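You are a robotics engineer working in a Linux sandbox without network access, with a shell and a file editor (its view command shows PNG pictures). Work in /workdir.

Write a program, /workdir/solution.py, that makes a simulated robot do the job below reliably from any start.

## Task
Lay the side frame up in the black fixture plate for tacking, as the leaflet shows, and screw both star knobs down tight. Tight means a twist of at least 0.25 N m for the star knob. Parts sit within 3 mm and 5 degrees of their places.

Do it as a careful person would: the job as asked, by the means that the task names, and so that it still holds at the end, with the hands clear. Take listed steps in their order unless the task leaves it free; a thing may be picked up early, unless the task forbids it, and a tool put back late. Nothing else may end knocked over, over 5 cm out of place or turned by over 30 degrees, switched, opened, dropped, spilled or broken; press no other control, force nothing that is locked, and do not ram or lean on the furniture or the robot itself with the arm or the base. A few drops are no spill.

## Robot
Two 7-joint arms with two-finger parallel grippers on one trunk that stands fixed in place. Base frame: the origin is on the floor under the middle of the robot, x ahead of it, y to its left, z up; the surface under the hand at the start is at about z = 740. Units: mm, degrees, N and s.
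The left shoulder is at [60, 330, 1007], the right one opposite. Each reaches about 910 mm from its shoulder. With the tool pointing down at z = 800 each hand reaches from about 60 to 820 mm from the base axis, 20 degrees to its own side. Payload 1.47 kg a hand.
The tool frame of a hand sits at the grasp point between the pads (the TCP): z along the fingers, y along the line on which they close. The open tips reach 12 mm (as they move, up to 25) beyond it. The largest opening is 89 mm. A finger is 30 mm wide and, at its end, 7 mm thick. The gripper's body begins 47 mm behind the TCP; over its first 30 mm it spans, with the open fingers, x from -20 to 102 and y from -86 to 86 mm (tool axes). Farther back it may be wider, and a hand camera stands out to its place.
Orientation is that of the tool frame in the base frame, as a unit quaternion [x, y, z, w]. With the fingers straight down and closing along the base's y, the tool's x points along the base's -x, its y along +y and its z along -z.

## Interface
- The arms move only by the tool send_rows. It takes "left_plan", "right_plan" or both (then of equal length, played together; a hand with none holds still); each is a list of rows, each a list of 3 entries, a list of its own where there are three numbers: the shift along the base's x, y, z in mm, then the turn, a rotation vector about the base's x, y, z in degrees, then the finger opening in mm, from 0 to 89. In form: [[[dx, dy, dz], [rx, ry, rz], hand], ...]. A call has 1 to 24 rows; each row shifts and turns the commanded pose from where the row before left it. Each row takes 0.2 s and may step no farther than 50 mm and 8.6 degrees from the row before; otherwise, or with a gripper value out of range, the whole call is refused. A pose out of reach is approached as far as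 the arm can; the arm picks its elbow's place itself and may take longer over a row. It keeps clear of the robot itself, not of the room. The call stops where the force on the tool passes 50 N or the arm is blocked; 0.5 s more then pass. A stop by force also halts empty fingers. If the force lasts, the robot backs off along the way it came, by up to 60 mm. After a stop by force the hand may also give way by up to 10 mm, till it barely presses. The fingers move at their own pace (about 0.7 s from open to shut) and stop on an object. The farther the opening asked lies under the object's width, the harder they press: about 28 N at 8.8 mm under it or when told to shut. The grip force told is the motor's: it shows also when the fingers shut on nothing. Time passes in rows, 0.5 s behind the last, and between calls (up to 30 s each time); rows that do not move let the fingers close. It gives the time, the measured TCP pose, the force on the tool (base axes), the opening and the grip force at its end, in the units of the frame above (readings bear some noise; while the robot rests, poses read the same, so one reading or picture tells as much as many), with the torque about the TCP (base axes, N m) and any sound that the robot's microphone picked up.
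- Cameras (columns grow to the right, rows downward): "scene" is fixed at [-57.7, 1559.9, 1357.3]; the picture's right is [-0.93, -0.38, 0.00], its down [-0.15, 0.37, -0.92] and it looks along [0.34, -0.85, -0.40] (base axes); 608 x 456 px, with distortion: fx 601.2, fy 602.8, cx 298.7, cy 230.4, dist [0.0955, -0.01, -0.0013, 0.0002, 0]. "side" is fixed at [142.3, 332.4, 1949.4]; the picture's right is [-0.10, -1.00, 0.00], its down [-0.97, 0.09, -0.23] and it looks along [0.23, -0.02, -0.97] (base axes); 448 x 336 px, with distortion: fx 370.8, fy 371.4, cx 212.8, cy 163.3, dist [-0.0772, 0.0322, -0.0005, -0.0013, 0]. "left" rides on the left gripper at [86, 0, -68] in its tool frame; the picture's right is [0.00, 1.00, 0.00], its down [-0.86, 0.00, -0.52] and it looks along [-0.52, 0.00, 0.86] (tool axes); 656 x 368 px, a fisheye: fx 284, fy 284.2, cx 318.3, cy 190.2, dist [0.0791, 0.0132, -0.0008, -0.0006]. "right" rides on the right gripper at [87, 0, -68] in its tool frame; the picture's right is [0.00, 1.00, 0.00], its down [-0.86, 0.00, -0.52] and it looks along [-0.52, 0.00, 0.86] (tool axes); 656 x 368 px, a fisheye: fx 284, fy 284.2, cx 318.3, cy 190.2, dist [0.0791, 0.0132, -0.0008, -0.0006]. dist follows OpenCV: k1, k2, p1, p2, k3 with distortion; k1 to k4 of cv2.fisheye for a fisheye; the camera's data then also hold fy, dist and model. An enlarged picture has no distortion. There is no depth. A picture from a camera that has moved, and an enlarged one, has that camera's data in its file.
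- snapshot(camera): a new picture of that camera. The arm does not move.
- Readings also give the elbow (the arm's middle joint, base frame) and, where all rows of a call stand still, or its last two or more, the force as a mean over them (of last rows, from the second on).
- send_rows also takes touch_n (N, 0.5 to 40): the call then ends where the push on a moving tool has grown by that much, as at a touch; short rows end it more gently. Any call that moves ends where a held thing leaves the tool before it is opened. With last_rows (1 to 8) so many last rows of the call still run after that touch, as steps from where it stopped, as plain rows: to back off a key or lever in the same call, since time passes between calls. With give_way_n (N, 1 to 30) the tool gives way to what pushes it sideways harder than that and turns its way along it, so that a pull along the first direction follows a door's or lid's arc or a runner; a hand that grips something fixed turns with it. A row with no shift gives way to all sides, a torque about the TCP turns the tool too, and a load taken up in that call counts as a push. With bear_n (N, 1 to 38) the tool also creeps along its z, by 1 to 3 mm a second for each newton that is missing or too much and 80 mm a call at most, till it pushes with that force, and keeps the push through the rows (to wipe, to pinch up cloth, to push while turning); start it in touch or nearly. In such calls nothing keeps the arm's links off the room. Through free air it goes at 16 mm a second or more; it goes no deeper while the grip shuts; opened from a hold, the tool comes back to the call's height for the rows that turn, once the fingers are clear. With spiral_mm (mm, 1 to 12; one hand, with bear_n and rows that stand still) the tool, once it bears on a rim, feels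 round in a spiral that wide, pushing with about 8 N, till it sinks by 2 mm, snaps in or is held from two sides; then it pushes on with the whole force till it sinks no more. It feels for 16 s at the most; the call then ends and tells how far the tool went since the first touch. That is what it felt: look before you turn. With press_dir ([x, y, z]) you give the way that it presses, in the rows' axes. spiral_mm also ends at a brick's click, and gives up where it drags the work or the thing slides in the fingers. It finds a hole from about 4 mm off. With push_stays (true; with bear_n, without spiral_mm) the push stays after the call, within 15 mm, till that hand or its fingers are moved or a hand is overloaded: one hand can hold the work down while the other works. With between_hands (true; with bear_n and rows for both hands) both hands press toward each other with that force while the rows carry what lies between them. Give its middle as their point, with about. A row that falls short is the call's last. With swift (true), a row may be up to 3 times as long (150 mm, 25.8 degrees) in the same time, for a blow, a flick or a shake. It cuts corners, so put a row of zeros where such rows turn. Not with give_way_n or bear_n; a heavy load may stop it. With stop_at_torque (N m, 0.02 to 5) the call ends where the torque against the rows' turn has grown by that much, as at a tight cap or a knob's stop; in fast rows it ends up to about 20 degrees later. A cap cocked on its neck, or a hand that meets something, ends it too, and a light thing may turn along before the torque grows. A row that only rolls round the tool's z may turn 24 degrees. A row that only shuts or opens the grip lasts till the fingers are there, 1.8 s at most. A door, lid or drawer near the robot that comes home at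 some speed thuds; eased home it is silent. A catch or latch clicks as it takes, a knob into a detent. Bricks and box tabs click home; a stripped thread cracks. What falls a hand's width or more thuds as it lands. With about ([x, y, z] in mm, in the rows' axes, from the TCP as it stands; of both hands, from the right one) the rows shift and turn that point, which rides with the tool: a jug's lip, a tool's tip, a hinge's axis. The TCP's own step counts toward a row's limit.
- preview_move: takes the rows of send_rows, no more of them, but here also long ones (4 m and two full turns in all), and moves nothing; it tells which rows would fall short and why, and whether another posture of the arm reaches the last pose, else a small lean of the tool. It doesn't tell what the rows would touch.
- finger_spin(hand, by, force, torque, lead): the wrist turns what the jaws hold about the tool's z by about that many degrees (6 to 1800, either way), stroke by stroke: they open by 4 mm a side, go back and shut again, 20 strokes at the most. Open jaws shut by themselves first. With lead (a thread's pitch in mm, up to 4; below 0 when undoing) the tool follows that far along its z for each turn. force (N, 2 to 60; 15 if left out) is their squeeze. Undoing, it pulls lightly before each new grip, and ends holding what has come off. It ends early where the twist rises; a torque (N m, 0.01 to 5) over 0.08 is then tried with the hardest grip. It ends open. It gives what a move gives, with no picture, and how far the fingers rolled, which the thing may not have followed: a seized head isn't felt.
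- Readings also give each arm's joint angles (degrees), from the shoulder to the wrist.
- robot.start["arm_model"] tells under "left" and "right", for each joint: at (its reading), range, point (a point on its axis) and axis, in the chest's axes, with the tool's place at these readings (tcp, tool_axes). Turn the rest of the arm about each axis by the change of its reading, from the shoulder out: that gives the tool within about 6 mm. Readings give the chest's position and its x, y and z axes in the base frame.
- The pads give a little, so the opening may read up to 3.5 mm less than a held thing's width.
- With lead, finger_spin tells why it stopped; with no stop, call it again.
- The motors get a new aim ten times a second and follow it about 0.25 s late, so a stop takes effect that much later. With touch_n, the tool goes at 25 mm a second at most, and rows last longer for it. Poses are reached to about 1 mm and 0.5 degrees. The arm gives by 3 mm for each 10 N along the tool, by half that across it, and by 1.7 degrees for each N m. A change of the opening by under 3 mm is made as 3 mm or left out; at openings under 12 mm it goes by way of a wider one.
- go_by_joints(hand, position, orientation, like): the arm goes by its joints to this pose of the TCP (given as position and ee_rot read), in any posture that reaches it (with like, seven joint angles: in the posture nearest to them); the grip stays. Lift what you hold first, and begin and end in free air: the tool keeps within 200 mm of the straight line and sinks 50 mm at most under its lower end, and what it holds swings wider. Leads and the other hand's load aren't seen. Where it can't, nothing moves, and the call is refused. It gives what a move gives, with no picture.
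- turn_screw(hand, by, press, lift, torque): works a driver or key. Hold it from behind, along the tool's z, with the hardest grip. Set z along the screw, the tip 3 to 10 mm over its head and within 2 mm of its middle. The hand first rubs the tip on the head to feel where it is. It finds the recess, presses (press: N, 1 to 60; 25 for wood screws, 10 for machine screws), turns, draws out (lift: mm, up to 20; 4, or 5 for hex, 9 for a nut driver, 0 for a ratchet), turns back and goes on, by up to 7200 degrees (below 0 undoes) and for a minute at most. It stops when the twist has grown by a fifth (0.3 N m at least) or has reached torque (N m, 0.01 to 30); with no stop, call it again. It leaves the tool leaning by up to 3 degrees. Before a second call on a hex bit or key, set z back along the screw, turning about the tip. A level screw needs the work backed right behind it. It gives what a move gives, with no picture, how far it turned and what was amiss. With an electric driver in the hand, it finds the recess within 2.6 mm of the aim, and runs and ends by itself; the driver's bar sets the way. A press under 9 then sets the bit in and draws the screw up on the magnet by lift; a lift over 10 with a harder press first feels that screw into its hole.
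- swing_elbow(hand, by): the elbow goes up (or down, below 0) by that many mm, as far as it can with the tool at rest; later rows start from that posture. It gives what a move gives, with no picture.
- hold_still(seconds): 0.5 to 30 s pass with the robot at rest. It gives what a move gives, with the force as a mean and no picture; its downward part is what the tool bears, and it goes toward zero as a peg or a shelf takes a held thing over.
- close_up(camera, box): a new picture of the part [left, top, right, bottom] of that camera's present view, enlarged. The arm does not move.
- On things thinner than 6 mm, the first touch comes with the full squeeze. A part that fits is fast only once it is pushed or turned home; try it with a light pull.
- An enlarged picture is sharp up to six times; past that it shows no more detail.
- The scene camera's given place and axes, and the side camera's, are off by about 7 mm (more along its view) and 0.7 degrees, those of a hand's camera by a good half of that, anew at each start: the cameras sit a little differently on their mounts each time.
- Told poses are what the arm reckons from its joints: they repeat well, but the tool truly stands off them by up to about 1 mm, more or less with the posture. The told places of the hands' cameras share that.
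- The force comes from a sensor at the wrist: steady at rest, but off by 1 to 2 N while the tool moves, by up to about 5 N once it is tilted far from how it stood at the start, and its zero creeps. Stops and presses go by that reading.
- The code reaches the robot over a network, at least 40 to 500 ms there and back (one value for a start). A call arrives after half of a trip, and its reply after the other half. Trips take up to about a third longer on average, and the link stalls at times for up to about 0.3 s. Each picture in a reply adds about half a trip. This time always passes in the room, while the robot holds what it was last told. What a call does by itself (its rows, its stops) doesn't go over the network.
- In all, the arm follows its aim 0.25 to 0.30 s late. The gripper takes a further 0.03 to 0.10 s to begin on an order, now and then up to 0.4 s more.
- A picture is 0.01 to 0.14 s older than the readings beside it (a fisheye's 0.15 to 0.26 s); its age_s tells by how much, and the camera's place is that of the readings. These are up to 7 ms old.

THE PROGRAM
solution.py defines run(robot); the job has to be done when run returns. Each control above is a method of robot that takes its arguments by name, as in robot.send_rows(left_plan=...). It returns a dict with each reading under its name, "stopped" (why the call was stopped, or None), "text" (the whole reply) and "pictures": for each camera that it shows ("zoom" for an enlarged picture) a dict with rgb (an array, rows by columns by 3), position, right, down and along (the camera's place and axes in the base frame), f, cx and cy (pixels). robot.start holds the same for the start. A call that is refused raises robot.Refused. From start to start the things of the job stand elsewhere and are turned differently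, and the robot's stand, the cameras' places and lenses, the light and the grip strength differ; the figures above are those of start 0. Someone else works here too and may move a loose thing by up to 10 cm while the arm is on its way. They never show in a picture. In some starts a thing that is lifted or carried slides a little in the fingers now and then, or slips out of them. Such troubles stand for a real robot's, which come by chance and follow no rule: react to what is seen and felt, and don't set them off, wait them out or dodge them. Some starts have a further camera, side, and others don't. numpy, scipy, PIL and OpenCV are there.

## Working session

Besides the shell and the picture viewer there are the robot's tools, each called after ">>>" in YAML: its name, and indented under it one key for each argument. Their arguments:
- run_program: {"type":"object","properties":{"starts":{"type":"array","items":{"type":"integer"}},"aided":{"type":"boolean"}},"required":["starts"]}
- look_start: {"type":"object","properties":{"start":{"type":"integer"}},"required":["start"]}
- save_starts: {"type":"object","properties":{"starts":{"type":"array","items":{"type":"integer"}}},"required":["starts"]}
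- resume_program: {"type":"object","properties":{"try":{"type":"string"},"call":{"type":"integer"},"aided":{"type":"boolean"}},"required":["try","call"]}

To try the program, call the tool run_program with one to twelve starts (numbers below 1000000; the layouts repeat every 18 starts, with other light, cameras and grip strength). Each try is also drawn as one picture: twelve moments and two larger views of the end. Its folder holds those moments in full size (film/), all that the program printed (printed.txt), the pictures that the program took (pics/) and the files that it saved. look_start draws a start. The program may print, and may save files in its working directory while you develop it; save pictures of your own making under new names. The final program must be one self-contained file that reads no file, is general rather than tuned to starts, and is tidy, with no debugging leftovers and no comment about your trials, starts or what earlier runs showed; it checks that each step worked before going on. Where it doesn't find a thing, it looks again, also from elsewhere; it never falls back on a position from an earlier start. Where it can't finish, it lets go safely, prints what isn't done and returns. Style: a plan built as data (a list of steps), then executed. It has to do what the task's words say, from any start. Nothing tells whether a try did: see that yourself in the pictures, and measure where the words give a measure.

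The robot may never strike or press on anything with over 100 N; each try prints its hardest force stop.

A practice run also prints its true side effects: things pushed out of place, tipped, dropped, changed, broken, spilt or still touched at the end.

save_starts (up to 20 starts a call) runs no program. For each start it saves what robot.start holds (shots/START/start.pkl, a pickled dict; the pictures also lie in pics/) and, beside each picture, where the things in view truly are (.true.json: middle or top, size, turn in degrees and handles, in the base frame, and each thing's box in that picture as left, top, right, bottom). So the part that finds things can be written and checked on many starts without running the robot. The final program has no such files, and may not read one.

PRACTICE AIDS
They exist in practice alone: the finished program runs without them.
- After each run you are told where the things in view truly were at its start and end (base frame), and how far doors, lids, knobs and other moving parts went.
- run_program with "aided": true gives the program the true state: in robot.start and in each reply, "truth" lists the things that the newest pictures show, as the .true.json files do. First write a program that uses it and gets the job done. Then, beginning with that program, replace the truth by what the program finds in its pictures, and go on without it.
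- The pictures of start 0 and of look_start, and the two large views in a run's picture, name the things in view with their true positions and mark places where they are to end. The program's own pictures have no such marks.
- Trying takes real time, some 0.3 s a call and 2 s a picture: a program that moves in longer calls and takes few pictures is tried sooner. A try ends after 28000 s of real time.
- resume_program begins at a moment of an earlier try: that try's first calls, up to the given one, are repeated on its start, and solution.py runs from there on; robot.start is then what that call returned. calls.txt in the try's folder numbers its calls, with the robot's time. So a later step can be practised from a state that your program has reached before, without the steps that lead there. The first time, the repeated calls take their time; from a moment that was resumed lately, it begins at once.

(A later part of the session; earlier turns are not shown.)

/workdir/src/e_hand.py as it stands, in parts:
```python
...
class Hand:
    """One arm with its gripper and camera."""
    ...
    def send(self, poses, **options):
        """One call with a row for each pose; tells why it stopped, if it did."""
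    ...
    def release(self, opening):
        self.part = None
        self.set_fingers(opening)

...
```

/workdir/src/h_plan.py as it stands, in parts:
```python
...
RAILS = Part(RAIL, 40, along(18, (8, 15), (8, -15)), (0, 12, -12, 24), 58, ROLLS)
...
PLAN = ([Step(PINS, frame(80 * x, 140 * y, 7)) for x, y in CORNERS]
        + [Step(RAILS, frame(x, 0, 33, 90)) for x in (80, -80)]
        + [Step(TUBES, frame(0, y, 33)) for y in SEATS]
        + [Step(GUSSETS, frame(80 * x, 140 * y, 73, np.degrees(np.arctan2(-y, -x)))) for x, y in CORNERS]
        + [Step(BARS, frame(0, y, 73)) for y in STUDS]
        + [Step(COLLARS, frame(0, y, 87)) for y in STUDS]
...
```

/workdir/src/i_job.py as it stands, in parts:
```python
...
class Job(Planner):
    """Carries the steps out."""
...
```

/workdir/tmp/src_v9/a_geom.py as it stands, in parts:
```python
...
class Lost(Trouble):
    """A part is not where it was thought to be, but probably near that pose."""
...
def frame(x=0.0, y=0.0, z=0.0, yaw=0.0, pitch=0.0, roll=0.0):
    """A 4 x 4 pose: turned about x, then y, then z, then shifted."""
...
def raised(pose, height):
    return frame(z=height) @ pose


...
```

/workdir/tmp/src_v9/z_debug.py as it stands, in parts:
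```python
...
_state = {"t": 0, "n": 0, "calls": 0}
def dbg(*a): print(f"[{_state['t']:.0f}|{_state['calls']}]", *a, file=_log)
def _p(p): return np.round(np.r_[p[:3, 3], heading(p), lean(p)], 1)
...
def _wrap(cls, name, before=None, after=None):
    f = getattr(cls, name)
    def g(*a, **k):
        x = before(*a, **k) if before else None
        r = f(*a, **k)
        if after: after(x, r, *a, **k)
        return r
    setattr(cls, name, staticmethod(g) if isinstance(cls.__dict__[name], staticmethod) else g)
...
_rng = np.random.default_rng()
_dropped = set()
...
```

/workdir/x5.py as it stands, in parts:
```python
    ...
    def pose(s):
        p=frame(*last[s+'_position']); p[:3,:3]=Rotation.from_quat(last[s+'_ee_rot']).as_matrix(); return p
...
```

View /workdir/runs/041_start232/film.png

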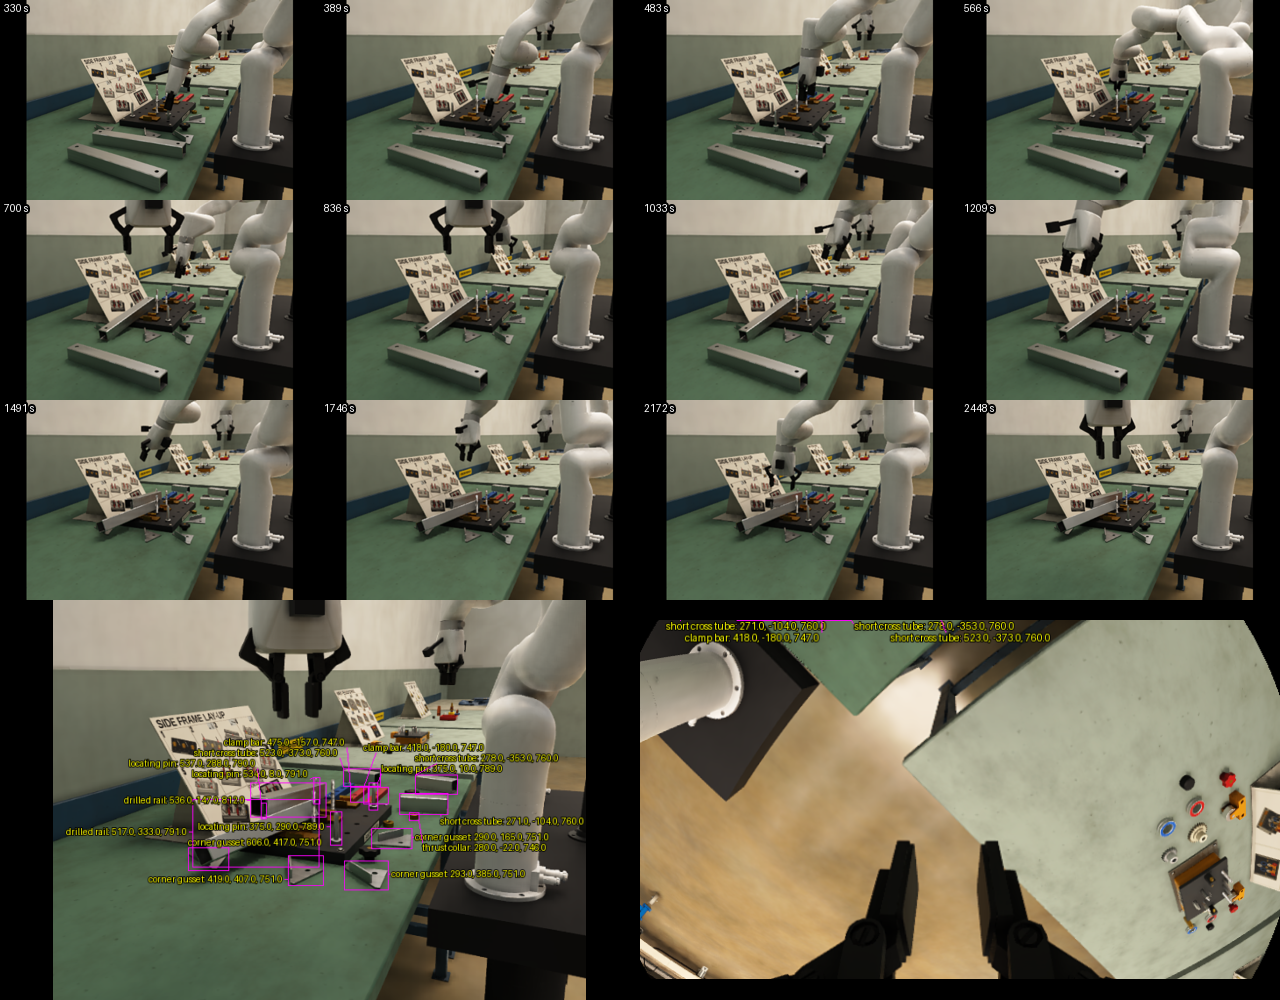

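```bash
cd /workdir; cat >> src/z_debug.py <<'E'
RAILDROP = 1
_drive3 = Hand.drive
def _rd(h, poses):
    key = ("rail", _state.get("step"))
    if RAILDROP and h.part is RAILS and len(poses) > 4 and key not in _dropped and _tb.extract_stack(limit=2)[0].name == "travel":
        _dropped.add(key)
        n = int(_rng.integers(1, len(poses))); _drive3(h, poses[:n]); level = h.pose
        roll = 0 if _rng.random() < 0.25 else _rng.choice([-1, 1]) * _rng.uniform(35, 55)
        try:
            if roll: _drive3(h, [raised(level, 12), raised(level, 25) @ frame(roll=roll)])
        except Lost: raise
        except Trouble: pass
        h.release(80); h.send([h.pose] * 3); where = h.pose
        _drive3(h, [raised(level, 70)])
        dbg("INJECTED rail", roll, _p(where))
        raise Lost("the rail was dropped for a test", where)
    _drive3(h, poses)
Hand.drive = _rd
UPTO = 6
if UPTO:
    _carry = Job.carry_out
    def _c(j, s):
        if s in PLAN[:UPTO]: _carry(j, s)
    Job.carry_out = _c
_wrap(Bench, "thing_at", None, lambda x, r, b, v, s, p: r.tipped and dbg("TIPPED", s.name, _p(r.pose), "z", r.pose[:3, 2], [w.number for w in v]))
E
./build.sh
```

```text
2098 /workdir/solution.py
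```

>>> run_program:
  starts: [129,130,131,132,133,134]

```text
start 129: the program ran to its end; ended at 718 s after 322 calls; force stops 0; side effects: none; picture: runs/042_start129/film.png
truly, at the start (base frame, mm): locating pin middle [510.0, -71.0, 782.0], turned 91.0 degrees; corner gusset middle [387.0, 535.0, 751.0], turned -93.0 degrees; locating pin middle [767.0, -118.0, 782.0], turned -139.0 degrees; corner gusset middle [490.0, 491.0, 751.0], turned -86.0 degrees; locating pin middle [703.0, 38.0, 782.0], turned -73.0 degrees; corner gusset middle [619.0, 504.0, 751.0], turned 155.0 degrees; locating pin middle [625.0, -221.0, 782.0], turned 130.0 degrees; corner gusset middle [358.0, 243.0, 751.0], turned -135.0 degrees; short cross tube middle [368.0, -16.0, 760.0], turned 0.0 degrees; short cross tube middle [415.0, -80.0, 760.0], turned 0.0 degrees; short cross tube middle [467.0, -141.0, 760.0], turned 2.0 degrees; drilled rail middle [505.0, 610.0, 760.0], turned 0.0 degrees; clamp bar middle [528.0, 33.0, 747.0], turned 178.0 degrees; thrust collar middle [342.0, 344.0, 746.0], turned -85.0 degrees; drilled rail middle [539.0, 732.0, 760.0], turned 10.0 degrees; clamp bar middle [572.0, -80.0, 747.0], turned -90.0 degrees
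truly, at the end (base frame, mm): locating pin middle [635.0, 390.0, 789.0], turned 136.0 degrees; corner gusset middle [387.0, 535.0, 751.0], turned -93.0 degrees; locating pin middle [475.0, 110.0, 789.0], turned -108.0 degrees; corner gusset middle [490.0, 491.0, 751.0], turned -86.0 degrees; locating pin middle [635.0, 110.0, 789.0], turned -73.0 degrees; corner gusset middle [619.0, 504.0, 751.0], turned 155.0 degrees; locating pin middle [475.0, 391.0, 789.0], turned 144.0 degrees; corner gusset middle [358.0, 243.0, 751.0], turned -135.0 degrees; short cross tube middle [368.0, -16.0, 760.0], turned 0.0 degrees; short cross tube middle [415.0, -80.0, 760.0], turned 0.0 degrees; short cross tube middle [467.0, -141.0, 760.0], turned 2.0 degrees; drilled rail middle [476.0, 251.0, 793.0], turned -90.0 degrees; clamp bar middle [528.0, 33.0, 747.0], turned 178.0 degrees; thrust collar middle [342.0, 344.0, 746.0], turned -85.0 degrees; drilled rail middle [635.0, 250.0, 793.0], turned -90.0 degrees; clamp bar middle [572.0, -80.0, 747.0], turned -90.0 degrees
pin (80, 140): the fingers did not shut on the collar
rail (80, 0): the rail was dropped for a test
rail (-80, 0): the rail was dropped for a test

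start 130: the program ran to its end; ended at 1815 s after 659 calls; force stops 0; side effects: none; picture: runs/042_start130/film.png
truly, at the start (base frame, mm): locating pin middle [641.0, -264.0, 782.0], turned -43.0 degrees; corner gusset middle [420.0, 524.0, 751.0], turned -101.0 degrees; locating pin middle [608.0, -214.0, 782.0], turned 115.0 degrees; corner gusset middle [738.0, 506.0, 751.0], turned 175.0 degrees; locating pin middle [551.0, 34.0, 782.0], turned 96.0 degrees; corner gusset middle [606.0, 513.0, 751.0], turned 61.0 degrees; locating pin middle [732.0, 71.0, 782.0], turned 175.0 degrees; corner gusset middle [410.0, 278.0, 751.0], turned -76.0 degrees; short cross tube middle [450.0, -14.0, 760.0], turned 1.0 degrees; short cross tube middle [489.0, -89.0, 760.0], turned 0.0 degrees; short cross tube middle [519.0, -193.0, 760.0], turned -111.0 degrees; drilled rail middle [569.0, 612.0, 760.0], turned -1.0 degrees; clamp bar middle [797.0, -103.0, 747.0], turned -50.0 degrees; thrust collar middle [744.0, 292.0, 746.0], turned -99.0 degrees; drilled rail middle [567.0, 731.0, 760.0], turned 6.0 degrees; clamp bar middle [633.0, -89.0, 747.0], turned -88.0 degrees
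truly, at the end (base frame, mm): locating pin middle [525.0, 111.0, 789.0], turned -14.0 degrees; corner gusset middle [420.0, 524.0, 751.0], turned -101.0 degrees; locating pin middle [525.0, 390.0, 789.0], turned 131.0 degrees; corner gusset middle [902.0, 559.0, 751.0], turned 176.0 degrees; locating pin middle [684.0, 390.0, 789.0], turned 135.0 degrees; corner gusset middle [606.0, 513.0, 751.0], turned 61.0 degrees; locating pin middle [685.0, 110.0, 789.0], turned 176.0 degrees; corner gusset middle [410.0, 278.0, 751.0], turned -76.0 degrees; short cross tube middle [450.0, -14.0, 760.0], turned 1.0 degrees; short cross tube middle [489.0, -89.0, 760.0], turned 0.0 degrees; short cross tube middle [519.0, -193.0, 760.0], turned -111.0 degrees; drilled rail middle [834.0, 441.0, 760.0], turned -94.0 degrees; clamp bar middle [797.0, -103.0, 747.0], turned -50.0 degrees; thrust collar middle [744.0, 292.0, 746.0], turned -99.0 degrees; drilled rail middle [685.0, 250.0, 793.0], turned -90.0 degrees; clamp bar middle [633.0, -89.0, 747.0], turned -88.0 degrees
rail (80, 0): the fingers met something on their way to the rail
rail (80, 0): something near the rail has been moved
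rail (80, 0): the rail was dropped for a test
rail (80, 0): the fingers did not shut on the rail
rail (-80, 0): no rail can be taken
rail (-80, 0): the fingers did not shut on the rail
rail (-80, 0): no rail can be taken
rail (-80, 0): no rail can be taken
rail (-80, 0): no rail can be taken
rail (-80, 0): the fingers did not shut on the rail
rail (-80, 0): no rail can be taken
rail (-80, 0): the fingers did not shut on the rail
rail (-80, 0): no rail can be taken
rail (-80, 0): the fingers did not shut on the rail
rail (-80, 0): no rail can be taken
rail (-80, 0): no rail can be taken
rail (-80, 0): no rail can be taken
rail (-80, 0): no rail can be taken
Stopped: too many tries at the rail (-80, 0). Not done: rail (-80, 0), cross tube (0, 140), cross tube (0, 0), cross tube (0, -140), gusset (80, 140), gusset (80, -140), gusset (-80, 140), gusset (-80, -140), clamp bar (0, 62), clamp bar (0, -62), collar (0, 62), collar (0, -62), star knob (0, 62), star knob (0, -62)

start 131: the program ran to its end; ended at 842 s after 353 calls; force stops 0; side effects: none; picture: runs/042_start131/film.png
truly, at the start (base frame, mm): locating pin middle [687.0, 105.0, 782.0], turned 22.0 degrees; corner gusset middle [389.0, 351.0, 751.0], turned 10.0 degrees; locating pin middle [383.0, 56.0, 782.0], turned -106.0 degrees; corner gusset middle [508.0, 400.0, 751.0], turned -109.0 degrees; locating pin middle [403.0, -255.0, 782.0], turned -71.0 degrees; corner gusset middle [620.0, 421.0, 751.0], turned -88.0 degrees; locating pin middle [506.0, -146.0, 782.0], turned 171.0 degrees; corner gusset middle [374.0, 136.0, 751.0], turned 169.0 degrees; short cross tube middle [428.0, -383.0, 760.0], turned -119.0 degrees; short cross tube middle [399.0, -97.0, 760.0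], turned -4.0 degrees; short cross tube middle [742.0, -332.0, 760.0], turned -177.0 degrees; drilled rail middle [469.0, 508.0, 760.0], turned -2.0 degrees; clamp bar middle [325.0, -245.0, 747.0], turned -93.0 degrees; thrust collar middle [311.0, 301.0, 746.0], turned 113.0 degrees; drilled rail middle [492.0, 600.0, 760.0], turned 178.0 degrees; clamp bar middle [572.0, -219.0, 747.0], turned -90.0 degrees
truly, at the end (base frame, mm): locating pin middle [475.0, 10.0, 789.0], turned 16.0 degrees; corner gusset middle [389.0, 351.0, 751.0], turned 10.0 degrees; locating pin middle [475.0, 290.0, 789.0], turned -75.0 degrees; corner gusset middle [508.0, 400.0, 751.0], turned -109.0 degrees; locating pin middle [635.0, 10.0, 789.0], turned -45.0 degrees; corner gusset middle [616.0, 388.0, 751.0], turned -100.0 degrees; locating pin middle [635.0, 290.0, 789.0], turned -135.0 degrees; corner gusset middle [374.0, 136.0, 751.0], turned 169.0 degrees; short cross tube middle [428.0, -383.0, 760.0], turned -119.0 degrees; short cross tube middle [399.0, -97.0, 760.0], turned -4.0 degrees; short cross tube middle [742.0, -332.0, 760.0], turned -177.0 degrees; drilled rail middle [475.0, 150.0, 793.0], turned -90.0 degrees; clamp bar middle [325.0, -245.0, 747.0], turned -93.0 degrees; thrust collar middle [311.0, 301.0, 746.0], turned 113.0 degrees; drilled rail middle [634.0, 149.0, 793.0], turned 90.0 degrees; clamp bar middle [572.0, -219.0, 747.0], turned -90.0 degrees
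pin (-80, 140): the pin slipped out of the fingers
rail (80, 0): the rail was dropped for a test
rail (-80, 0): the rail was dropped for a test

start 132: the program ran to its end; ended at 870 s after 374 calls; force stops 0; side effects: none; picture: runs/042_start132/film.png
truly, at the start (base frame, mm): locating pin middle [589.0, 112.0, 782.0], turned -92.0 degrees; corner gusset middle [265.0, 488.0, 751.0], turned -33.0 degrees; locating pin middle [411.0, -275.0, 782.0], turned 119.0 degrees; corner gusset middle [391.0, 506.0, 751.0], turned -74.0 degrees; locating pin middle [554.0, 26.0, 782.0], turned 60.0 degrees; corner gusset middle [585.0, 496.0, 751.0], turned 178.0 degrees; locating pin middle [580.0, -233.0, 782.0], turned 95.0 degrees; corner gusset middle [279.0, 247.0, 751.0], turned -131.0 degrees; short cross tube middle [282.0, -7.0, 760.0], turned -5.0 degrees; short cross tube middle [314.0, -129.0, 760.0], turned 9.0 degrees; short cross tube middle [321.0, -227.0, 760.0], turned 141.0 degrees; drilled rail middle [402.0, 602.0, 760.0], turned 1.0 degrees; clamp bar middle [423.0, -88.0, 747.0], turned -95.0 degrees; thrust collar middle [486.0, 520.0, 746.0], turned 107.0 degrees; drilled rail middle [447.0, 785.0, 760.0], turned 139.0 degrees; clamp bar middle [469.0, -86.0, 747.0], turned -90.0 degrees
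truly, at the end (base frame, mm): locating pin middle [375.0, 390.0, 789.0], turned -62.0 degrees; corner gusset middle [265.0, 488.0, 751.0], turned -33.0 degrees; locating pin middle [535.0, 392.0, 790.0], turned 165.0 degrees; corner gusset middle [389.0, 511.0, 751.0], turned -116.0 degrees; locating pin middle [543.0, 113.0, 807.0], turned 46.0 degrees; corner gusset middle [598.0, 504.0, 751.0], turned 170.0 degrees; locating pin middle [375.0, 110.0, 789.0], turned 110.0 degrees; corner gusset middle [279.0, 247.0, 751.0], turned -131.0 degrees; short cross tube middle [282.0, -7.0, 760.0], turned -5.0 degrees; short cross tube middle [314.0, -129.0, 760.0], turned 9.0 degrees; short cross tube middle [321.0, -227.0, 760.0], turned 141.0 degrees; drilled rail middle [539.0, 253.0, 802.0], turned -89.0 degrees; clamp bar middle [423.0, -88.0, 747.0], turned -95.0 degrees; thrust collar middle [545.0, 512.0, 746.0], turned 77.0 degrees; drilled rail middle [376.0, 250.0, 793.0], turned 90.0 degrees; clamp bar middle [469.0, -86.0, 747.0], turned -90.0 degrees
rail (80, 0): the rail was dropped for a test
rail (-80, 0): the rail was dropped for a test
rail (-80, 0): no rail can be taken

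start 133: the program ran to its end; ended at 575 s after 267 calls; force stops 0; side effects: none; picture: runs/042_start133/film.png
truly, at the start (base frame, mm): locating pin middle [607.0, -104.0, 782.0], turned -140.0 degrees; corner gusset middle [276.0, 517.0, 751.0], turned 77.0 degrees; locating pin middle [498.0, -71.0, 782.0], turned 20.0 degrees; corner gusset middle [380.0, 529.0, 751.0], turned -91.0 degrees; locating pin middle [230.0, -216.0, 782.0], turned 137.0 degrees; corner gusset middle [557.0, 497.0, 751.0], turned -142.0 degrees; locating pin middle [473.0, -174.0, 782.0], turned -130.0 degrees; corner gusset middle [266.0, 259.0, 751.0], turned 2.0 degrees; short cross tube middle [323.0, -20.0, 760.0], turned 7.0 degrees; short cross tube middle [281.0, -146.0, 760.0], turned 9.0 degrees; short cross tube middle [375.0, -271.0, 760.0], turned 167.0 degrees; drilled rail middle [397.0, 608.0, 760.0], turned 0.0 degrees; clamp bar middle [419.0, -64.0, 747.0], turned -93.0 degrees; thrust collar middle [227.0, 400.0, 746.0], turned 128.0 degrees; drilled rail middle [448.0, 726.0, 760.0], turned -1.0 degrees; clamp bar middle [622.0, 35.0, 747.0], turned -91.0 degrees
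truly, at the end (base frame, mm): locating pin middle [375.0, 110.0, 789.0], turned -136.0 degrees; corner gusset middle [276.0, 517.0, 751.0], turned 77.0 degrees; locating pin middle [535.0, 110.0, 789.0], turned 39.0 degrees; corner gusset middle [380.0, 529.0, 751.0], turned -91.0 degrees; locating pin middle [535.0, 390.0, 789.0], turned -143.0 degrees; corner gusset middle [549.0, 497.0, 751.0], turned -143.0 degrees; locating pin middle [375.0, 390.0, 789.0], turned -73.0 degrees; corner gusset middle [266.0, 259.0, 751.0], turned 2.0 degrees; short cross tube middle [323.0, -20.0, 760.0], turned 7.0 degrees; short cross tube middle [281.0, -146.0, 760.0], turned 9.0 degrees; short cross tube middle [375.0, -271.0, 760.0], turned 167.0 degrees; drilled rail middle [375.0, 250.0, 793.0], turned -90.0 degrees; clamp bar middle [419.0, -64.0, 747.0], turned -93.0 degrees; thrust collar middle [227.0, 400.0, 746.0], turned 128.0 degrees; drilled rail middle [536.0, 249.0, 793.0], turned -90.0 degrees; clamp bar middle [622.0, 35.0, 747.0], turned -91.0 degrees
rail (80, 0): the rail was dropped for a test
rail (-80, 0): the rail was dropped for a test

start 134: the program ran to its end; ended at 1409 s after 591 calls; force stops 0; side effects: none; picture: runs/042_start134/film.png
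truly, at the start (base frame, mm): locating pin middle [656.0, -193.0, 782.0], turned -115.0 degrees; corner gusset middle [381.0, 414.0, 751.0], turned -111.0 degrees; locating pin middle [569.0, -50.0, 782.0], turned -14.0 degrees; corner gusset middle [491.0, 460.0, 751.0], turned -93.0 degrees; locating pin middle [616.0, -18.0, 782.0], turned 52.0 degrees; corner gusset middle [602.0, 454.0, 751.0], turned -83.0 degrees; locating pin middle [691.0, 22.0, 782.0], turned -54.0 degrees; corner gusset middle [358.0, 194.0, 751.0], turned -48.0 degrees; short cross tube middle [391.0, -47.0, 760.0], turned 27.0 degrees; short cross tube middle [398.0, -163.0, 760.0], turned -15.0 degrees; short cross tube middle [424.0, -254.0, 760.0], turned 19.0 degrees; drilled rail middle [505.0, 560.0, 760.0], turned 0.0 degrees; clamp bar middle [522.0, -111.0, 747.0], turned -89.0 degrees; thrust collar middle [386.0, 284.0, 746.0], turned 95.0 degrees; drilled rail middle [471.0, 738.0, 760.0], turned -43.0 degrees; clamp bar middle [675.0, -264.0, 747.0], turned 11.0 degrees
truly, at the end (base frame, mm): locating pin middle [475.0, 60.0, 789.0], turned -85.0 degrees; corner gusset middle [381.0, 414.0, 751.0], turned -111.0 degrees; locating pin middle [635.0, 61.0, 789.0], turned 2.0 degrees; corner gusset middle [491.0, 460.0, 751.0], turned -93.0 degrees; locating pin middle [635.0, 341.0, 789.0], turned 80.0 degrees; corner gusset middle [602.0, 454.0, 751.0], turned -83.0 degrees; locating pin middle [475.0, 340.0, 789.0], turned -23.0 degrees; corner gusset middle [358.0, 194.0, 751.0], turned -48.0 degrees; short cross tube middle [391.0, -47.0, 760.0], turned 27.0 degrees; short cross tube middle [398.0, -163.0, 760.0], turned -15.0 degrees; short cross tube middle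 [424.0, -254.0, 760.0], turned 19.0 degrees; drilled rail middle [476.0, 200.0, 793.0], turned -90.0 degrees; clamp bar middle [522.0, -111.0, 747.0], turned -89.0 degrees; thrust collar middle [386.0, 284.0, 746.0], turned 95.0 degrees; drilled rail middle [635.0, 201.0, 793.0], turned -90.0 degrees; clamp bar middle [675.0, -264.0, 747.0], turned 11.0 degrees
rail (80, 0): the rail was dropped for a test
rail (80, 0): the rail is no longer where it was
rail (-80, 0): the rail was dropped for a test
```

```bash
cd /workdir; cp tmp/solution_final2.py solution.py; for s in 129 131 133 134; do echo == $s; awk '/STEP rail \(80/{f=1} f' runs/042_start$s/trace.txt | grep -E 'INJECTED|TIPPED|ANY|MOVE|TROUBLE|STRUCK|DRAG|LOWER' | cut -c1-190; done
```

```text
== 129
[355|159] MOVE rail left direct 0.6 pick [ 538.5  731.4  782.  -170.3    0. ] 51 put [635.2 250.4 815.   90.    0. ] 51
[382|175] INJECTED rail 43.494649291133705 [648.8 357.9 913.2 112.1  43.3]
[382|175] TROUBLE the rail was dropped for a test
[401|185] TIPPED rail [738.5 387.7 760.  -81.6  90. ] z [-0.99 -0.15  0.  ] [35, 36, 37]
[401|185] MOVE rail left ASIDE 56.8 pick [718.8 384.8 786.   98.4   0. ] 51 put [ 521.2  756.6  783.  -150.    51. ] 51
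[469|210] MOVE rail left direct 0.6 pick [ 524.1  753.6  782.  -150.     0. ] 51 put [635.2 250.4 815.   90.    0. ] 51
[504|227] LOWER rail True off [-0.39  0.15  0.1   0.    0.16 -0.03]
[524|238] MOVE rail left direct 0.6 pick [ 504.3  610.1  782.  -180.     0. ] 51 put [475.2 250.3 815.   90.    0. ] 51
[548|254] INJECTED rail -39.408362117857436 [523.6 525.4 895.2 159.8  39.3]
[548|254] TROUBLE the rail was dropped for a test
[589|277] ANY rail [49, 50, 51, 52] spot [531.6 529.4 785. ] sure 0.56 mid [527.09 545.51 772.13] z [-0.1  -0.02  0.99] truth None None None
[589|277] ANY rail [49, 50, 51, 52] spot [531.6 529.4 785. ] sure 0.57 mid [527.07 545.12 772.58] z [-0.1  -0.01  1.  ] truth None None None
[589|277] TIPPED rail [517.1 527.8 771.4  96.   86.7] z [0.5  0.87 0.06] [49, 50, 51, 52]
[589|277] MOVE rail left ASIDE 56.0 pick [524.5 544.8 798.5 150.1   5.6] 51 put [ 503.8  743.4  783.  -150.    51. ] 51
[675|302] MOVE rail left direct 0.6 pick [ 503.4  745.9  782.  -149.8    0. ] 51 put [475.2 250.3 815.   90.    0. ] 51
[709|318] LOWER rail True off [ 0.31 -0.25  0.    0.    0.   -0.03]
== 131
[371|162] MOVE rail left direct 0.6 pick [468.5 508.1 782.  177.5   0. ] 51 put [634.3 150.1 815.   90.    0. ] 51
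[397|175] INJECTED rail 48.38343030296338 [626.4 224.6 914.  104.9  48.7]
[397|175] TROUBLE the rail was dropped for a test
[428|186] MOVE rail left direct 0.6 pick [491.2 600.2 782.  177.7   0. ] 51 put [634.3 150.1 815.   90.    0. ] 51
[461|201] LOWER rail True off [ 0.26  0.05  0.2   0.32 -0.   -0.18]
[479|210] MOVE rail left direct 20.0 pick [758.8 268.6 786.8  86.2  10. ] 51 put [474.3 150.1 815.   90.    0. ] 51
[502|223] INJECTED rail 43.378872023025224 [684.  223.5 914.4  86.9  50.6]
[502|223] TROUBLE the rail was dropped for a test
[546|245] ANY rail [46, 47, 48, 49] spot [684.  223.5 785. ] sure 0.55 mid [691.89 222.23 760.79] z [-0.1  0.   1. ] truth None None None
[546|245] ANY rail [46, 47, 48, 49] spot [684.  223.5 785. ] sure 0.55 mid [691.93 222.59 761.07] z [-0.09  0.    1.  ] truth None None None
[546|245] TIPPED rail [672.  222.3 758.8  89.1  84.3] z [ 1.  -0.   0.1] [46, 47, 48, 49]
[546|245] DRAG rail left [672.  222.3 758.8  89.1  84.3] to [710.9 183.4 758.8  89.1  84.3] tool [691.9 222.2 807.1 135.    0. ]
[634|271] ANY rail [53, 54, 55, 56] spot [715.89 222.23 785.  ] sure 0.46 mid [733.77 188.36 765.04] z [-0.43 -0.01  0.9 ] truth None None None
[634|271] ANY rail [53, 54, 55, 56] spot [715.89 222.23 785.  ] sure 0.47 mid [731.97 189.01 764.06] z [-0.33 -0.01  0.94] truth None None None
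[634|271] TIPPED rail [713.1 188.8 757.5 -88.9  70.9] z [0.94 0.01 0.33] [53, 54, 55, 56]
[634|271] DRAG rail left [713.1 188.8 757.5 -88.9  70.9] to [713.1 328.8 757.5 -88.9  70.9] tool [732.  189.  813.5 -90.    0. ]
[724|303] TIPPED rail [748.3 310.6 760.  -89.1  90. ] z [-1.   -0.02  0.  ] [60, 61, 62, 63]
[724|303] MOVE rail left ASIDE 50.9 pick [728.3 310.3 786.   90.9   0. ] 51 put [ 521.2  606.6  783.  -150.    51. ] 51
[795|330] MOVE rail left direct 0.4 pick [ 520.4  601.6  782.  -149.7    0. ] 51 put [474.3 150.1 815.   90.    0. ] 51
[829|347] LOWER rail True off [-0.66 -0.93 16.    0.08  0.08 -0.01]
== 133
[324|146] MOVE rail left direct 0.7 pick [ 397.1  607.4  782.  -179.5    0. ] 51 put [535.1 249.6 815.   90.1   0. ] 51
[349|162] INJECTED rail 49.447262944213584 [525.9 372.9 913.8 117.5  49.3]
[349|162] TROUBLE the rail was dropped for a test
[385|179] MOVE rail left direct 0.7 pick [447.6 726.  782.  179.4   0. ] 51 put [535.1 249.6 815.   90.1   0. ] 51
[417|196] LOWER rail True off [ 0.07 -0.59 -0.2   0.08  0.08 -0.24]
[437|206] MOVE rail left direct 16.5 pick [631.7 445.5 786.8 -84.9  10. ] 51 put [375.1 249.4 815.  -89.9   0. ] 51
[461|221] INJECTED rail -44.31493845831998 [574.3 320.7 915.9 -87.3  49.4]
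[461|221] TROUBLE the rail was dropped for a test
[493|240] ANY rail [42, 43, 44, 45] spot [590.3 324.7 785. ] sure 0.57 mid [603.73 320.25 762.01] z [ 0. -0.  1.] truth None None None
[493|240] ANY rail [42, 43, 44, 45] spot [590.3 324.7 785. ] sure 0.57 mid [603.38 320.25 761.88] z [ 0.01 -0.01  1.  ] truth None None None
[528|243] MOVE rail left direct 14.9 pick [607.7 320.2 786.8  92.6  10. ] 51 put [375.1 249.4 815.   90.1   0. ] 51
[552|260] LOWER rail False off [-0.61 -0.26 61.81  0.24  0.08 -0.08]
[566|263] LOWER rail True off [ 3.76 -0.18  3.94  0.49  1.46 -0.48]
== 134
[342|142] MOVE rail left direct 0.6 pick [ 503.3  560.8  782.  -180.     0. ] 51 put [634.3 201.2 815.   90.    0. ] 51
[370|158] INJECTED rail -40.65968827845441 [ 503.4  560.3  825.7 -179.9   40.5]
[370|158] TROUBLE the rail was dropped for a test
[401|171] MOVE rail left direct 1.0 pick [470.2 739.2 782.  136.5   0. ] 51 put [634.3 201.2 815.   90.    0. ] 51
[404|173] TROUBLE the rail is no longer where it was
[444|187] MOVE rail left direct 1.0 pick [408.1 771.3 782.  -43.4   0. ] 51 put [634.3 201.2 815.  -90.    0. ] 51
[481|203] LOWER rail True off [-0.75  0.42  0.1  -0.24 -0.08 -0.13]
[503|214] MOVE rail left direct 0.6 pick [504.3 547.2 782.  179.8   0. ] 51 put [474.3 201.3 815.   90.    0. ] 51
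[530|229] INJECTED rail 0 [499.1 257.  906.3 106.1   0.3]
[530|229] TROUBLE the rail was dropped for a test
[552|240] STRUCK star knob [306.5 313.1 740.    5.1   0. ]
[576|252] ANY rail [46, 47, 48, 49] spot [455.1 209.  810. ] sure 0.49 mid [399.56 241.06 779.39] z [-0.14  0.03  0.99] truth None None None
[576|252] ANY rail [46, 47, 48, 49] spot [455.1 209.  810. ] sure 0.49 mid [399.72 241.26 778.91] z [-0.14  0.01  0.99] truth None None None
[576|252] TIPPED rail [ 387.2  225.4  778.2 -103.4   86.6] z [0.62 0.78 0.06] [46, 47, 48, 49]
[576|252] MOVE rail left ASIDE 53.3 pick [396.  241.9 805.1 141.6   8.1] 51 put [ 528.8  593.4  783.  -150.    51. ] 51
[736|313] ANY star knob [59, 60, 61, 62] spot [387.1 285.  757. ] sure 0.24 mid [380.58 288.04 764.04] z [ 0.61  0.06 -0.79] truth None None None
[736|313] ANY star knob [59, 60, 61, 62] spot [387.1 285.  757. ] sure 0.24 mid [383.45 284.01 764.27] z [ 0.49 -0.08 -0.87] truth None None None
[837|353] ANY star knob [72, 73, 74, 75] spot [566.5  325.36 790.  ] sure 0.3 mid [616.11 338.25 833.45] z [-0.89  0.05 -0.45] truth None None None
[837|353] ANY star knob [72, 73, 74, 75] spot [566.5  325.36 790.  ] sure 0.3 mid [616.49 339.12 832.84] z [-0.89  0.04 -0.45] truth None None None
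[951|401] ANY star knob [88, 89, 90, 91] spot [770.51 279.06 775.  ] sure 0.36 mid [786.45 253.92 800.94] z [-0.78  0.03  0.63] truth None None None
[951|401] ANY star knob [88, 89, 90, 91] spot [770.51 279.06 775.  ] sure 0.4 mid [786.44 231.48 803.01] z [-0.8   0.05  0.59] truth None None None
[1006|421] ANY star knob [95, 96, 97, 98] spot [320.4  107.35 757.  ] sure 0.25 mid [324.86 107.21 763.96] z [-0.62 -0.13 -0.77] truth None None None
[1006|421] ANY star knob [95, 96, 97, 98] spot [320.4  107.35 757.  ] sure 0.25 mid [324.99 106.98 764.45] z [-0.62 -0.12 -0.78] truth None None None
[1091|454] ANY star knob [105, 106, 107, 108] spot [766.57 359.15 755.  ] sure 0.37 mid [790.04 269.49 809.69] z [ 0.92 -0.04 -0.38] truth None None None
[1091|454] ANY star knob [105, 106, 107, 108] spot [766.57 359.15 755.  ] sure 0.38 mid [789.86 257.56 809.39] z [-0.81  0.2   0.55] truth None None None
[1357|567] MOVE rail left direct 0.5 pick [ 526.   598.8  782.  -150.3    0. ] 51 put [474.3 201.3 815.   90.    0. ] 51
[1395|585] LOWER rail True off [-0.84 -1.26 -0.1  -0.08 -0.24  0.04]
```

```bash
cd /workdir; for s in 130 132; do echo == $s; awk '/STEP rail \(80/{f=1} f' runs/042_start$s/trace.txt | grep -E 'INJECTED|TIPPED|ANY|MOVE|TROUBLE|STRUCK|DRAG|LOWER|FIT sight' | cut -c1-190 | head -60; done
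```

```text
== 130
[317|148] MOVE rail left direct 0.7 pick [566.8 612.4 782.  179.    0. ] 51 put [684.1 251.3 815.   90.1   0. ] 51
[324|153] TROUBLE the fingers met something on their way to the rail
[337|159] STRUCK rail [566.7 612.4 740.   -1.    0. ]
[337|159] TROUBLE something near the rail has been moved
[364|169] MOVE rail left direct 0.6 pick [630.5 600.1 782.  178.8   0. ] 51 put [684.1 251.3 815.   90.1   0. ] 51
[389|184] INJECTED rail 49.870855784744336 [688.1 364.3 913.7 118.7  49.8]
[389|184] TROUBLE the rail was dropped for a test
[408|195] STRUCK gusset [715.5 489.3 740.   39.7   0. ]
[442|210] ANY rail [39, 40, 41, 42] spot [776.1 380.3 785. ] sure 0.43 mid [786.48 438.5  768.22] z [-0.48 -0.08  0.87] truth None None None
[442|210] ANY rail [39, 40, 41, 42] spot [776.1 380.3 785. ] sure 0.5 mid [785.93 439.1  769.21] z [-0.43 -0.06  0.9 ] truth None None None
[442|210] TIPPED rail [768.2 435.8 760.5  98.1  64.1] z [0.88 0.16 0.44] [39, 40, 41, 42]
[442|210] MOVE rail left ASIDE 70.1 pick [774.7 437.5 792.6 100.6  25.9] 51 put [ 677.   642.6  783.  -165.    51. ] 51
[489|218] TROUBLE the fingers did not shut on the rail
[538|245] ANY rail [46, 47, 48, 49] spot [782.9 437.7 775. ] sure 0.46 mid [797.08 457.79 768.82] z [-0.44 -0.04  0.9 ] truth None None None
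[538|245] ANY rail [46, 47, 48, 49] spot [782.9 437.7 775. ] sure 0.48 mid [798.11 436.22 772.12] z [-0.46 -0.02  0.89] truth None None None
[538|245] TIPPED rail [780.5 434.  763.   92.6  62.9] z [0.88 0.11 0.46] [46, 47, 48, 49]
[576|249] MOVE rail left direct 0.7 pick [ 565.2  730.9  782.  -174.     0. ] 51 put [684.1 251.3 815.   90.1   0. ] 51
[610|268] LOWER rail True off [-0.16 -0.71  0.    0.4  -0.24  0.02]
[618|275] FIT sight RAIL view 52 d [-0.5  -0.27  0.    0.    0.    0.25] sup [0.6 1. ]
[618|275] TROUBLE no rail can be taken
[680|296] ANY rail [56, 57, 58, 59] spot [798.11 436.22 775.  ] sure 0.39 mid [801.3  441.64 774.21] z [0.64 0.1  0.76] truth None None None
[680|296] ANY rail [56, 57, 58, 59] spot [798.11 436.22 775.  ] sure 0.44 mid [795.51 471.28 769.04] z [-0.45 -0.04  0.89] truth None None None
[680|296] TIPPED rail [777.8 469.1 760.  -84.3  63.3] z [0.89 0.11 0.45] [56, 57, 58, 59]
[680|296] MOVE rail left ASIDE 68.4 pick [783.9 470.1 792.3 -82.9  26.7] 51 put [ 571.2  681.6  783.  -150.    51. ] 51
[717|301] TROUBLE the fingers did not shut on the rail
[730|312] STRUCK gusset [824.7 540.6 740.   65.6   0. ]
[762|325] ANY rail [63, 64, 65, 66] spot [792.6 465.8 765. ] sure 0.4 mid [812.23 443.69 775.33] z [0.59 0.07 0.81] truth None None None
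[762|325] ANY rail [63, 64, 65, 66] spot [792.6 465.8 765. ] sure 0.4 mid [812.78 442.05 774.98] z [0.59 0.07 0.81] truth None None None
[762|325] TIPPED rail [800.5 442.3 759.2 -88.1  36.3] z [0.59 0.07 0.81] [63, 64, 65, 66]
[762|325] TROUBLE no rail can be taken
[840|352] ANY rail [70, 71, 72, 73] spot [812.23 443.69 755.  ] sure 0.41 mid [810.11 413.16 774.44] z [-0.45  0.02  0.89] truth None None None
[840|352] ANY rail [70, 71, 72, 73] spot [812.23 443.69 755.  ] sure 0.46 mid [807.93 439.35 773.99] z [-0.46  0.01  0.89] truth None None None
[840|352] TIPPED rail [790.2 437.9 764.9  89.   63. ] z [0.89 0.07 0.45] [70, 71, 72, 73]
[840|352] TROUBLE no rail can be taken
[916|377] ANY rail [77, 78, 79, 80] spot [807.93 439.35 755.  ] sure 0.45 mid [809.06 440.41 773.04] z [-0.46  0.03  0.89] truth None None None
[916|377] ANY rail [77, 78, 79, 80] spot [807.93 439.35 755.  ] sure 0.42 mid [807.32 478.88 770.65] z [-0.47 -0.02  0.88] truth None None None
[916|377] TIPPED rail [818.2 439.9 755.2 -85.7  27.2] z [-0.46  0.03  0.89] [77, 78, 79, 80]
[916|377] TROUBLE no rail can be taken
[992|402] ANY rail [84, 85, 86, 87] spot [809.06 440.41 785.  ] sure 0.46 mid [808.07 440.63 772.78] z [-0.43  0.01  0.9 ] truth None None None
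[992|402] ANY rail [84, 85, 86, 87] spot [809.06 440.41 785.  ] sure 0.39 mid [812.38 441.32 774.02] z [0.64 0.07 0.77] truth None None None
[992|402] TIPPED rail [790.  439.2 764.3 -91.2  64.8] z [0.9  0.07 0.43] [84, 85, 86, 87]
[992|402] MOVE rail left ASIDE 67.9 pick [797.  440.9 796.3  94.4  25.3] 51 put [ 578.8  668.4  783.  -150.    51. ] 51
[1032|408] TROUBLE the fingers did not shut on the rail
[1083|433] ANY rail [91, 92, 93, 94] spot [804.9 440.7 755. ] sure 0.39 mid [823.92 445.31 775.01] z [0.58 0.04 0.81] truth None None None
[1083|433] ANY rail [91, 92, 93, 94] spot [804.9 440.7 755. ] sure 0.46 mid [818.38 438.51 774.78] z [-0.45  0.05  0.89] truth None None None
[1083|433] TIPPED rail [827.5 437.5 757.   91.4  27.2] z [-0.45  0.05  0.89] [91, 92, 93, 94]
[1083|433] TROUBLE no rail can be taken
[1159|458] ANY rail [98, 99, 100, 101] spot [818.38 438.51 755.  ] sure 0.38 mid [822.68 441.75 777.06] z [0.57 0.04 0.82] truth None None None
[1159|458] ANY rail [98, 99, 100, 101] spot [818.38 438.51 755.  ] sure 0.43 mid [817.74 440.43 774.97] z [-0.45  0.05  0.89] truth None None None
[1159|458] TIPPED rail [826.7 439.5 757.1 -88.7  26.8] z [-0.45  0.05  0.89] [98, 99, 100, 101]
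[1159|458] MOVE rail left ASIDE 39.5 pick [808.8 441.4 792.8 -88.7  26.8] 51 put [625. 625. 780. -45.   0.] 51
[1197|464] TROUBLE the fingers did not shut on the rail
[1248|491] ANY rail [105, 106, 107, 108] spot [816.7 441.2 785. ] sure 0.37 mid [832.52 436.58 785.72] z [ 0.4  -0.01  0.92] truth None None None
[1248|491] ANY rail [105, 106, 107, 108] spot [816.7 441.2 785. ] sure 0.35 mid [832.04 423.37 783.75] z [ 0.47 -0.01  0.88] truth None None None
[1248|491] TIPPED rail [824.6 436.7 767.4  87.8  23.3] z [ 0.4  -0.01  0.92] [105, 106, 107, 108]
[1248|491] TROUBLE no rail can be taken
[1319|512] ANY rail [112, 113, 114, 115] spot [828.52 436.58 745.  ] sure 0.37 mid [832.36 441.11 785.22] z [ 0.4  -0.    0.92] truth None None None
[1319|512] ANY rail [112, 113, 114, 115] spot [828.52 436.58 745.  ] sure 0.39 mid [825.32 439.91 782.9 ] z [-0.43  0.13  0.89] truth None None None
[1319|512] TIPPED rail [834.  437.4 765.1  87.9  26.9] z [-0.43  0.13  0.89] [112, 113, 114, 115]
[1319|512] MOVE rail left ASIDE 47.4 pick [814.6 447.6 805.3  87.9  30.5] 51 put [621.1 602.3 785.6 150.   10. ] 51
== 132
[319|145] MOVE rail left direct 0.7 pick [ 402.6  602.3  782.  -179.3    0. ] 51 put [535.3 249.  815.   89.8   0. ] 51
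[340|157] INJECTED rail 0 [507.6 436.4 888.  133.6   0.2]
[340|157] TROUBLE the rail was dropped for a test
[364|170] STRUCK gusset [565.5 476.3 740.   42.7   0. ]
[364|170] STRUCK gusset [416.6 492.  740.  151.    0. ]
[385|179] ANY rail [33, 34, 35, 36] spot [587.6 456.4 785. ] sure 0.53 mid [564.   506.56 761.77] z [-0.01  0.    1.  ] truth None None None
[385|179] ANY rail [33, 34, 35, 36] spot [587.6 456.4 785. ] sure 0.53 mid [563.73 506.34 762.14] z [0.02 0.01 1.  ] truth None None None
[385|179] TIPPED rail [546.1 497.7 761.6 -96.5  89.4] z [0.9  0.44 0.01] [33, 34, 35, 36]
[385|179] MOVE rail left ASIDE 59.6 pick [563.7 506.6 787.8 -63.8   0.8] 51 put [242.4 750.  783.  -90.   51. ] 51
[502|219] MOVE rail left direct 0.7 pick [244.5 750.4 782.  -89.8   0. ] 51 put [535.3 249.  815.  -90.2   0. ] 51
[533|233] LOWER rail True off [ 0.69  0.    0.2  -0.08  0.08  0.  ]
[541|240] FIT sight RAIL view 45 d [-1.05 -0.48  0.    0.    0.    0.04] sup [0.76 1.  ]
[549|244] MOVE rail left direct 1.0 pick [448.1 784.5 782.  -41.7   0. ] 51 put [375.3 249.5 815.  -90.2   0. ] 51
[575|257] INJECTED rail -53.37613218185719 [467.4 368.7 932.7 -75.2  53.3]
[575|257] TROUBLE the rail was dropped for a test
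[595|270] STRUCK collar [487.  519.1 740.   -0.    0. ]
[615|280] ANY rail [51, 52, 53, 54] spot [495.4 364.7 810. ] sure 0.47 mid [495.13 446.46 791.06] z [0.48 0.12 0.87] truth None None None
[615|280] ANY rail [51, 52, 53, 54] spot [495.4 364.7 810. ] sure 0.48 mid [494.86 446.92 791.21] z [0.5  0.12 0.86] truth None None None
[615|280] TIPPED rail [484.9 444.6 774.   81.7  30.7] z [0.5  0.12 0.86] [51, 52, 53, 54]
[615|280] TROUBLE no rail can be taken
[684|302] ANY rail [58, 59, 60, 61] spot [494.86 418.92 800.  ] sure 0.36 mid [492.45 419.67 797.08] z [0.59 0.09 0.8 ] truth None None None
[684|302] ANY rail [58, 59, 60, 61] spot [494.86 418.92 800.  ] sure 0.42 mid [494.46 431.08 791.85] z [0.41 0.12 0.9 ] truth None None None
[684|302] TIPPED rail [486.2 428.6 773.8 -97.3  25.4] z [0.41 0.12 0.9 ] [58, 59, 60, 61]
[684|302] MOVE rail left ASIDE 39.2 pick [503.8 453.2 806.7 -97.3  25.4] 51 put [457.7 685.  780.  -30.    0. ] 51
[757|326] STRUCK rail [475. 675. 740. -30.   0.]
[811|352] ANY collar [69, 70, 71, 72] spot [534.86 502.92 785.  ] sure 0.64 mid [546.26 511.04 747.48] z [-0.06  0.07  1.  ] truth None None None
[811|352] ANY collar [69, 70, 71, 72] spot [534.86 502.92 785.  ] sure 0.65 mid [545.76 511.35 746.32] z [ 0.1  -0.01  0.99] truth None None None
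[827|355] MOVE rail left direct 0.7 pick [462.5 683.6 782.  150.1   0. ] 51 put [375.3 249.5 815.   89.8   0. ] 51
[860|370] LOWER rail True off [-0.1  -0.62 -0.1  -0.08  0.08  0.16]
[866|375] FIT sight RAIL view 75 d [-0.18 -0.97  0.    0.    0.    0.03] sup [0.77 1.  ]
```

```bash
cd /workdir; cat tv.py; python3 tv.py 042_start130 39 40 41 42 46 47 48 49 112 113 114 115
```

```text
import sys, pickle, cv2, numpy as np
run=sys.argv[1]; nums=[int(a) for a in sys.argv[2:]]
f=open(f'runs/{run}/views.pkl','rb'); vs=[]
try:
    while True: vs.append(pickle.load(f))
except EOFError: pass
ims=[]
for n in nums:
    im=cv2.imdecode(vs[n][0]['rgb'],1)[:,:,::-1].copy()
    s=640/im.shape[1] if len(nums)<=4 else 426/im.shape[1]
    im=cv2.resize(im,None,fx=s,fy=s,interpolation=cv2.INTER_AREA)
    cv2.putText(im,str(n),(5,20),0,0.7,(0,255,255),2); ims.append(im)
c=2 if len(nums)<=4 else 3
while len(ims)%c: ims.append(np.zeros_like(ims[0]))
cv2.imwrite('tmp/a.png',np.vstack([np.hstack(ims[i:i+c]) for i in range(0,len(ims),c)]))
```

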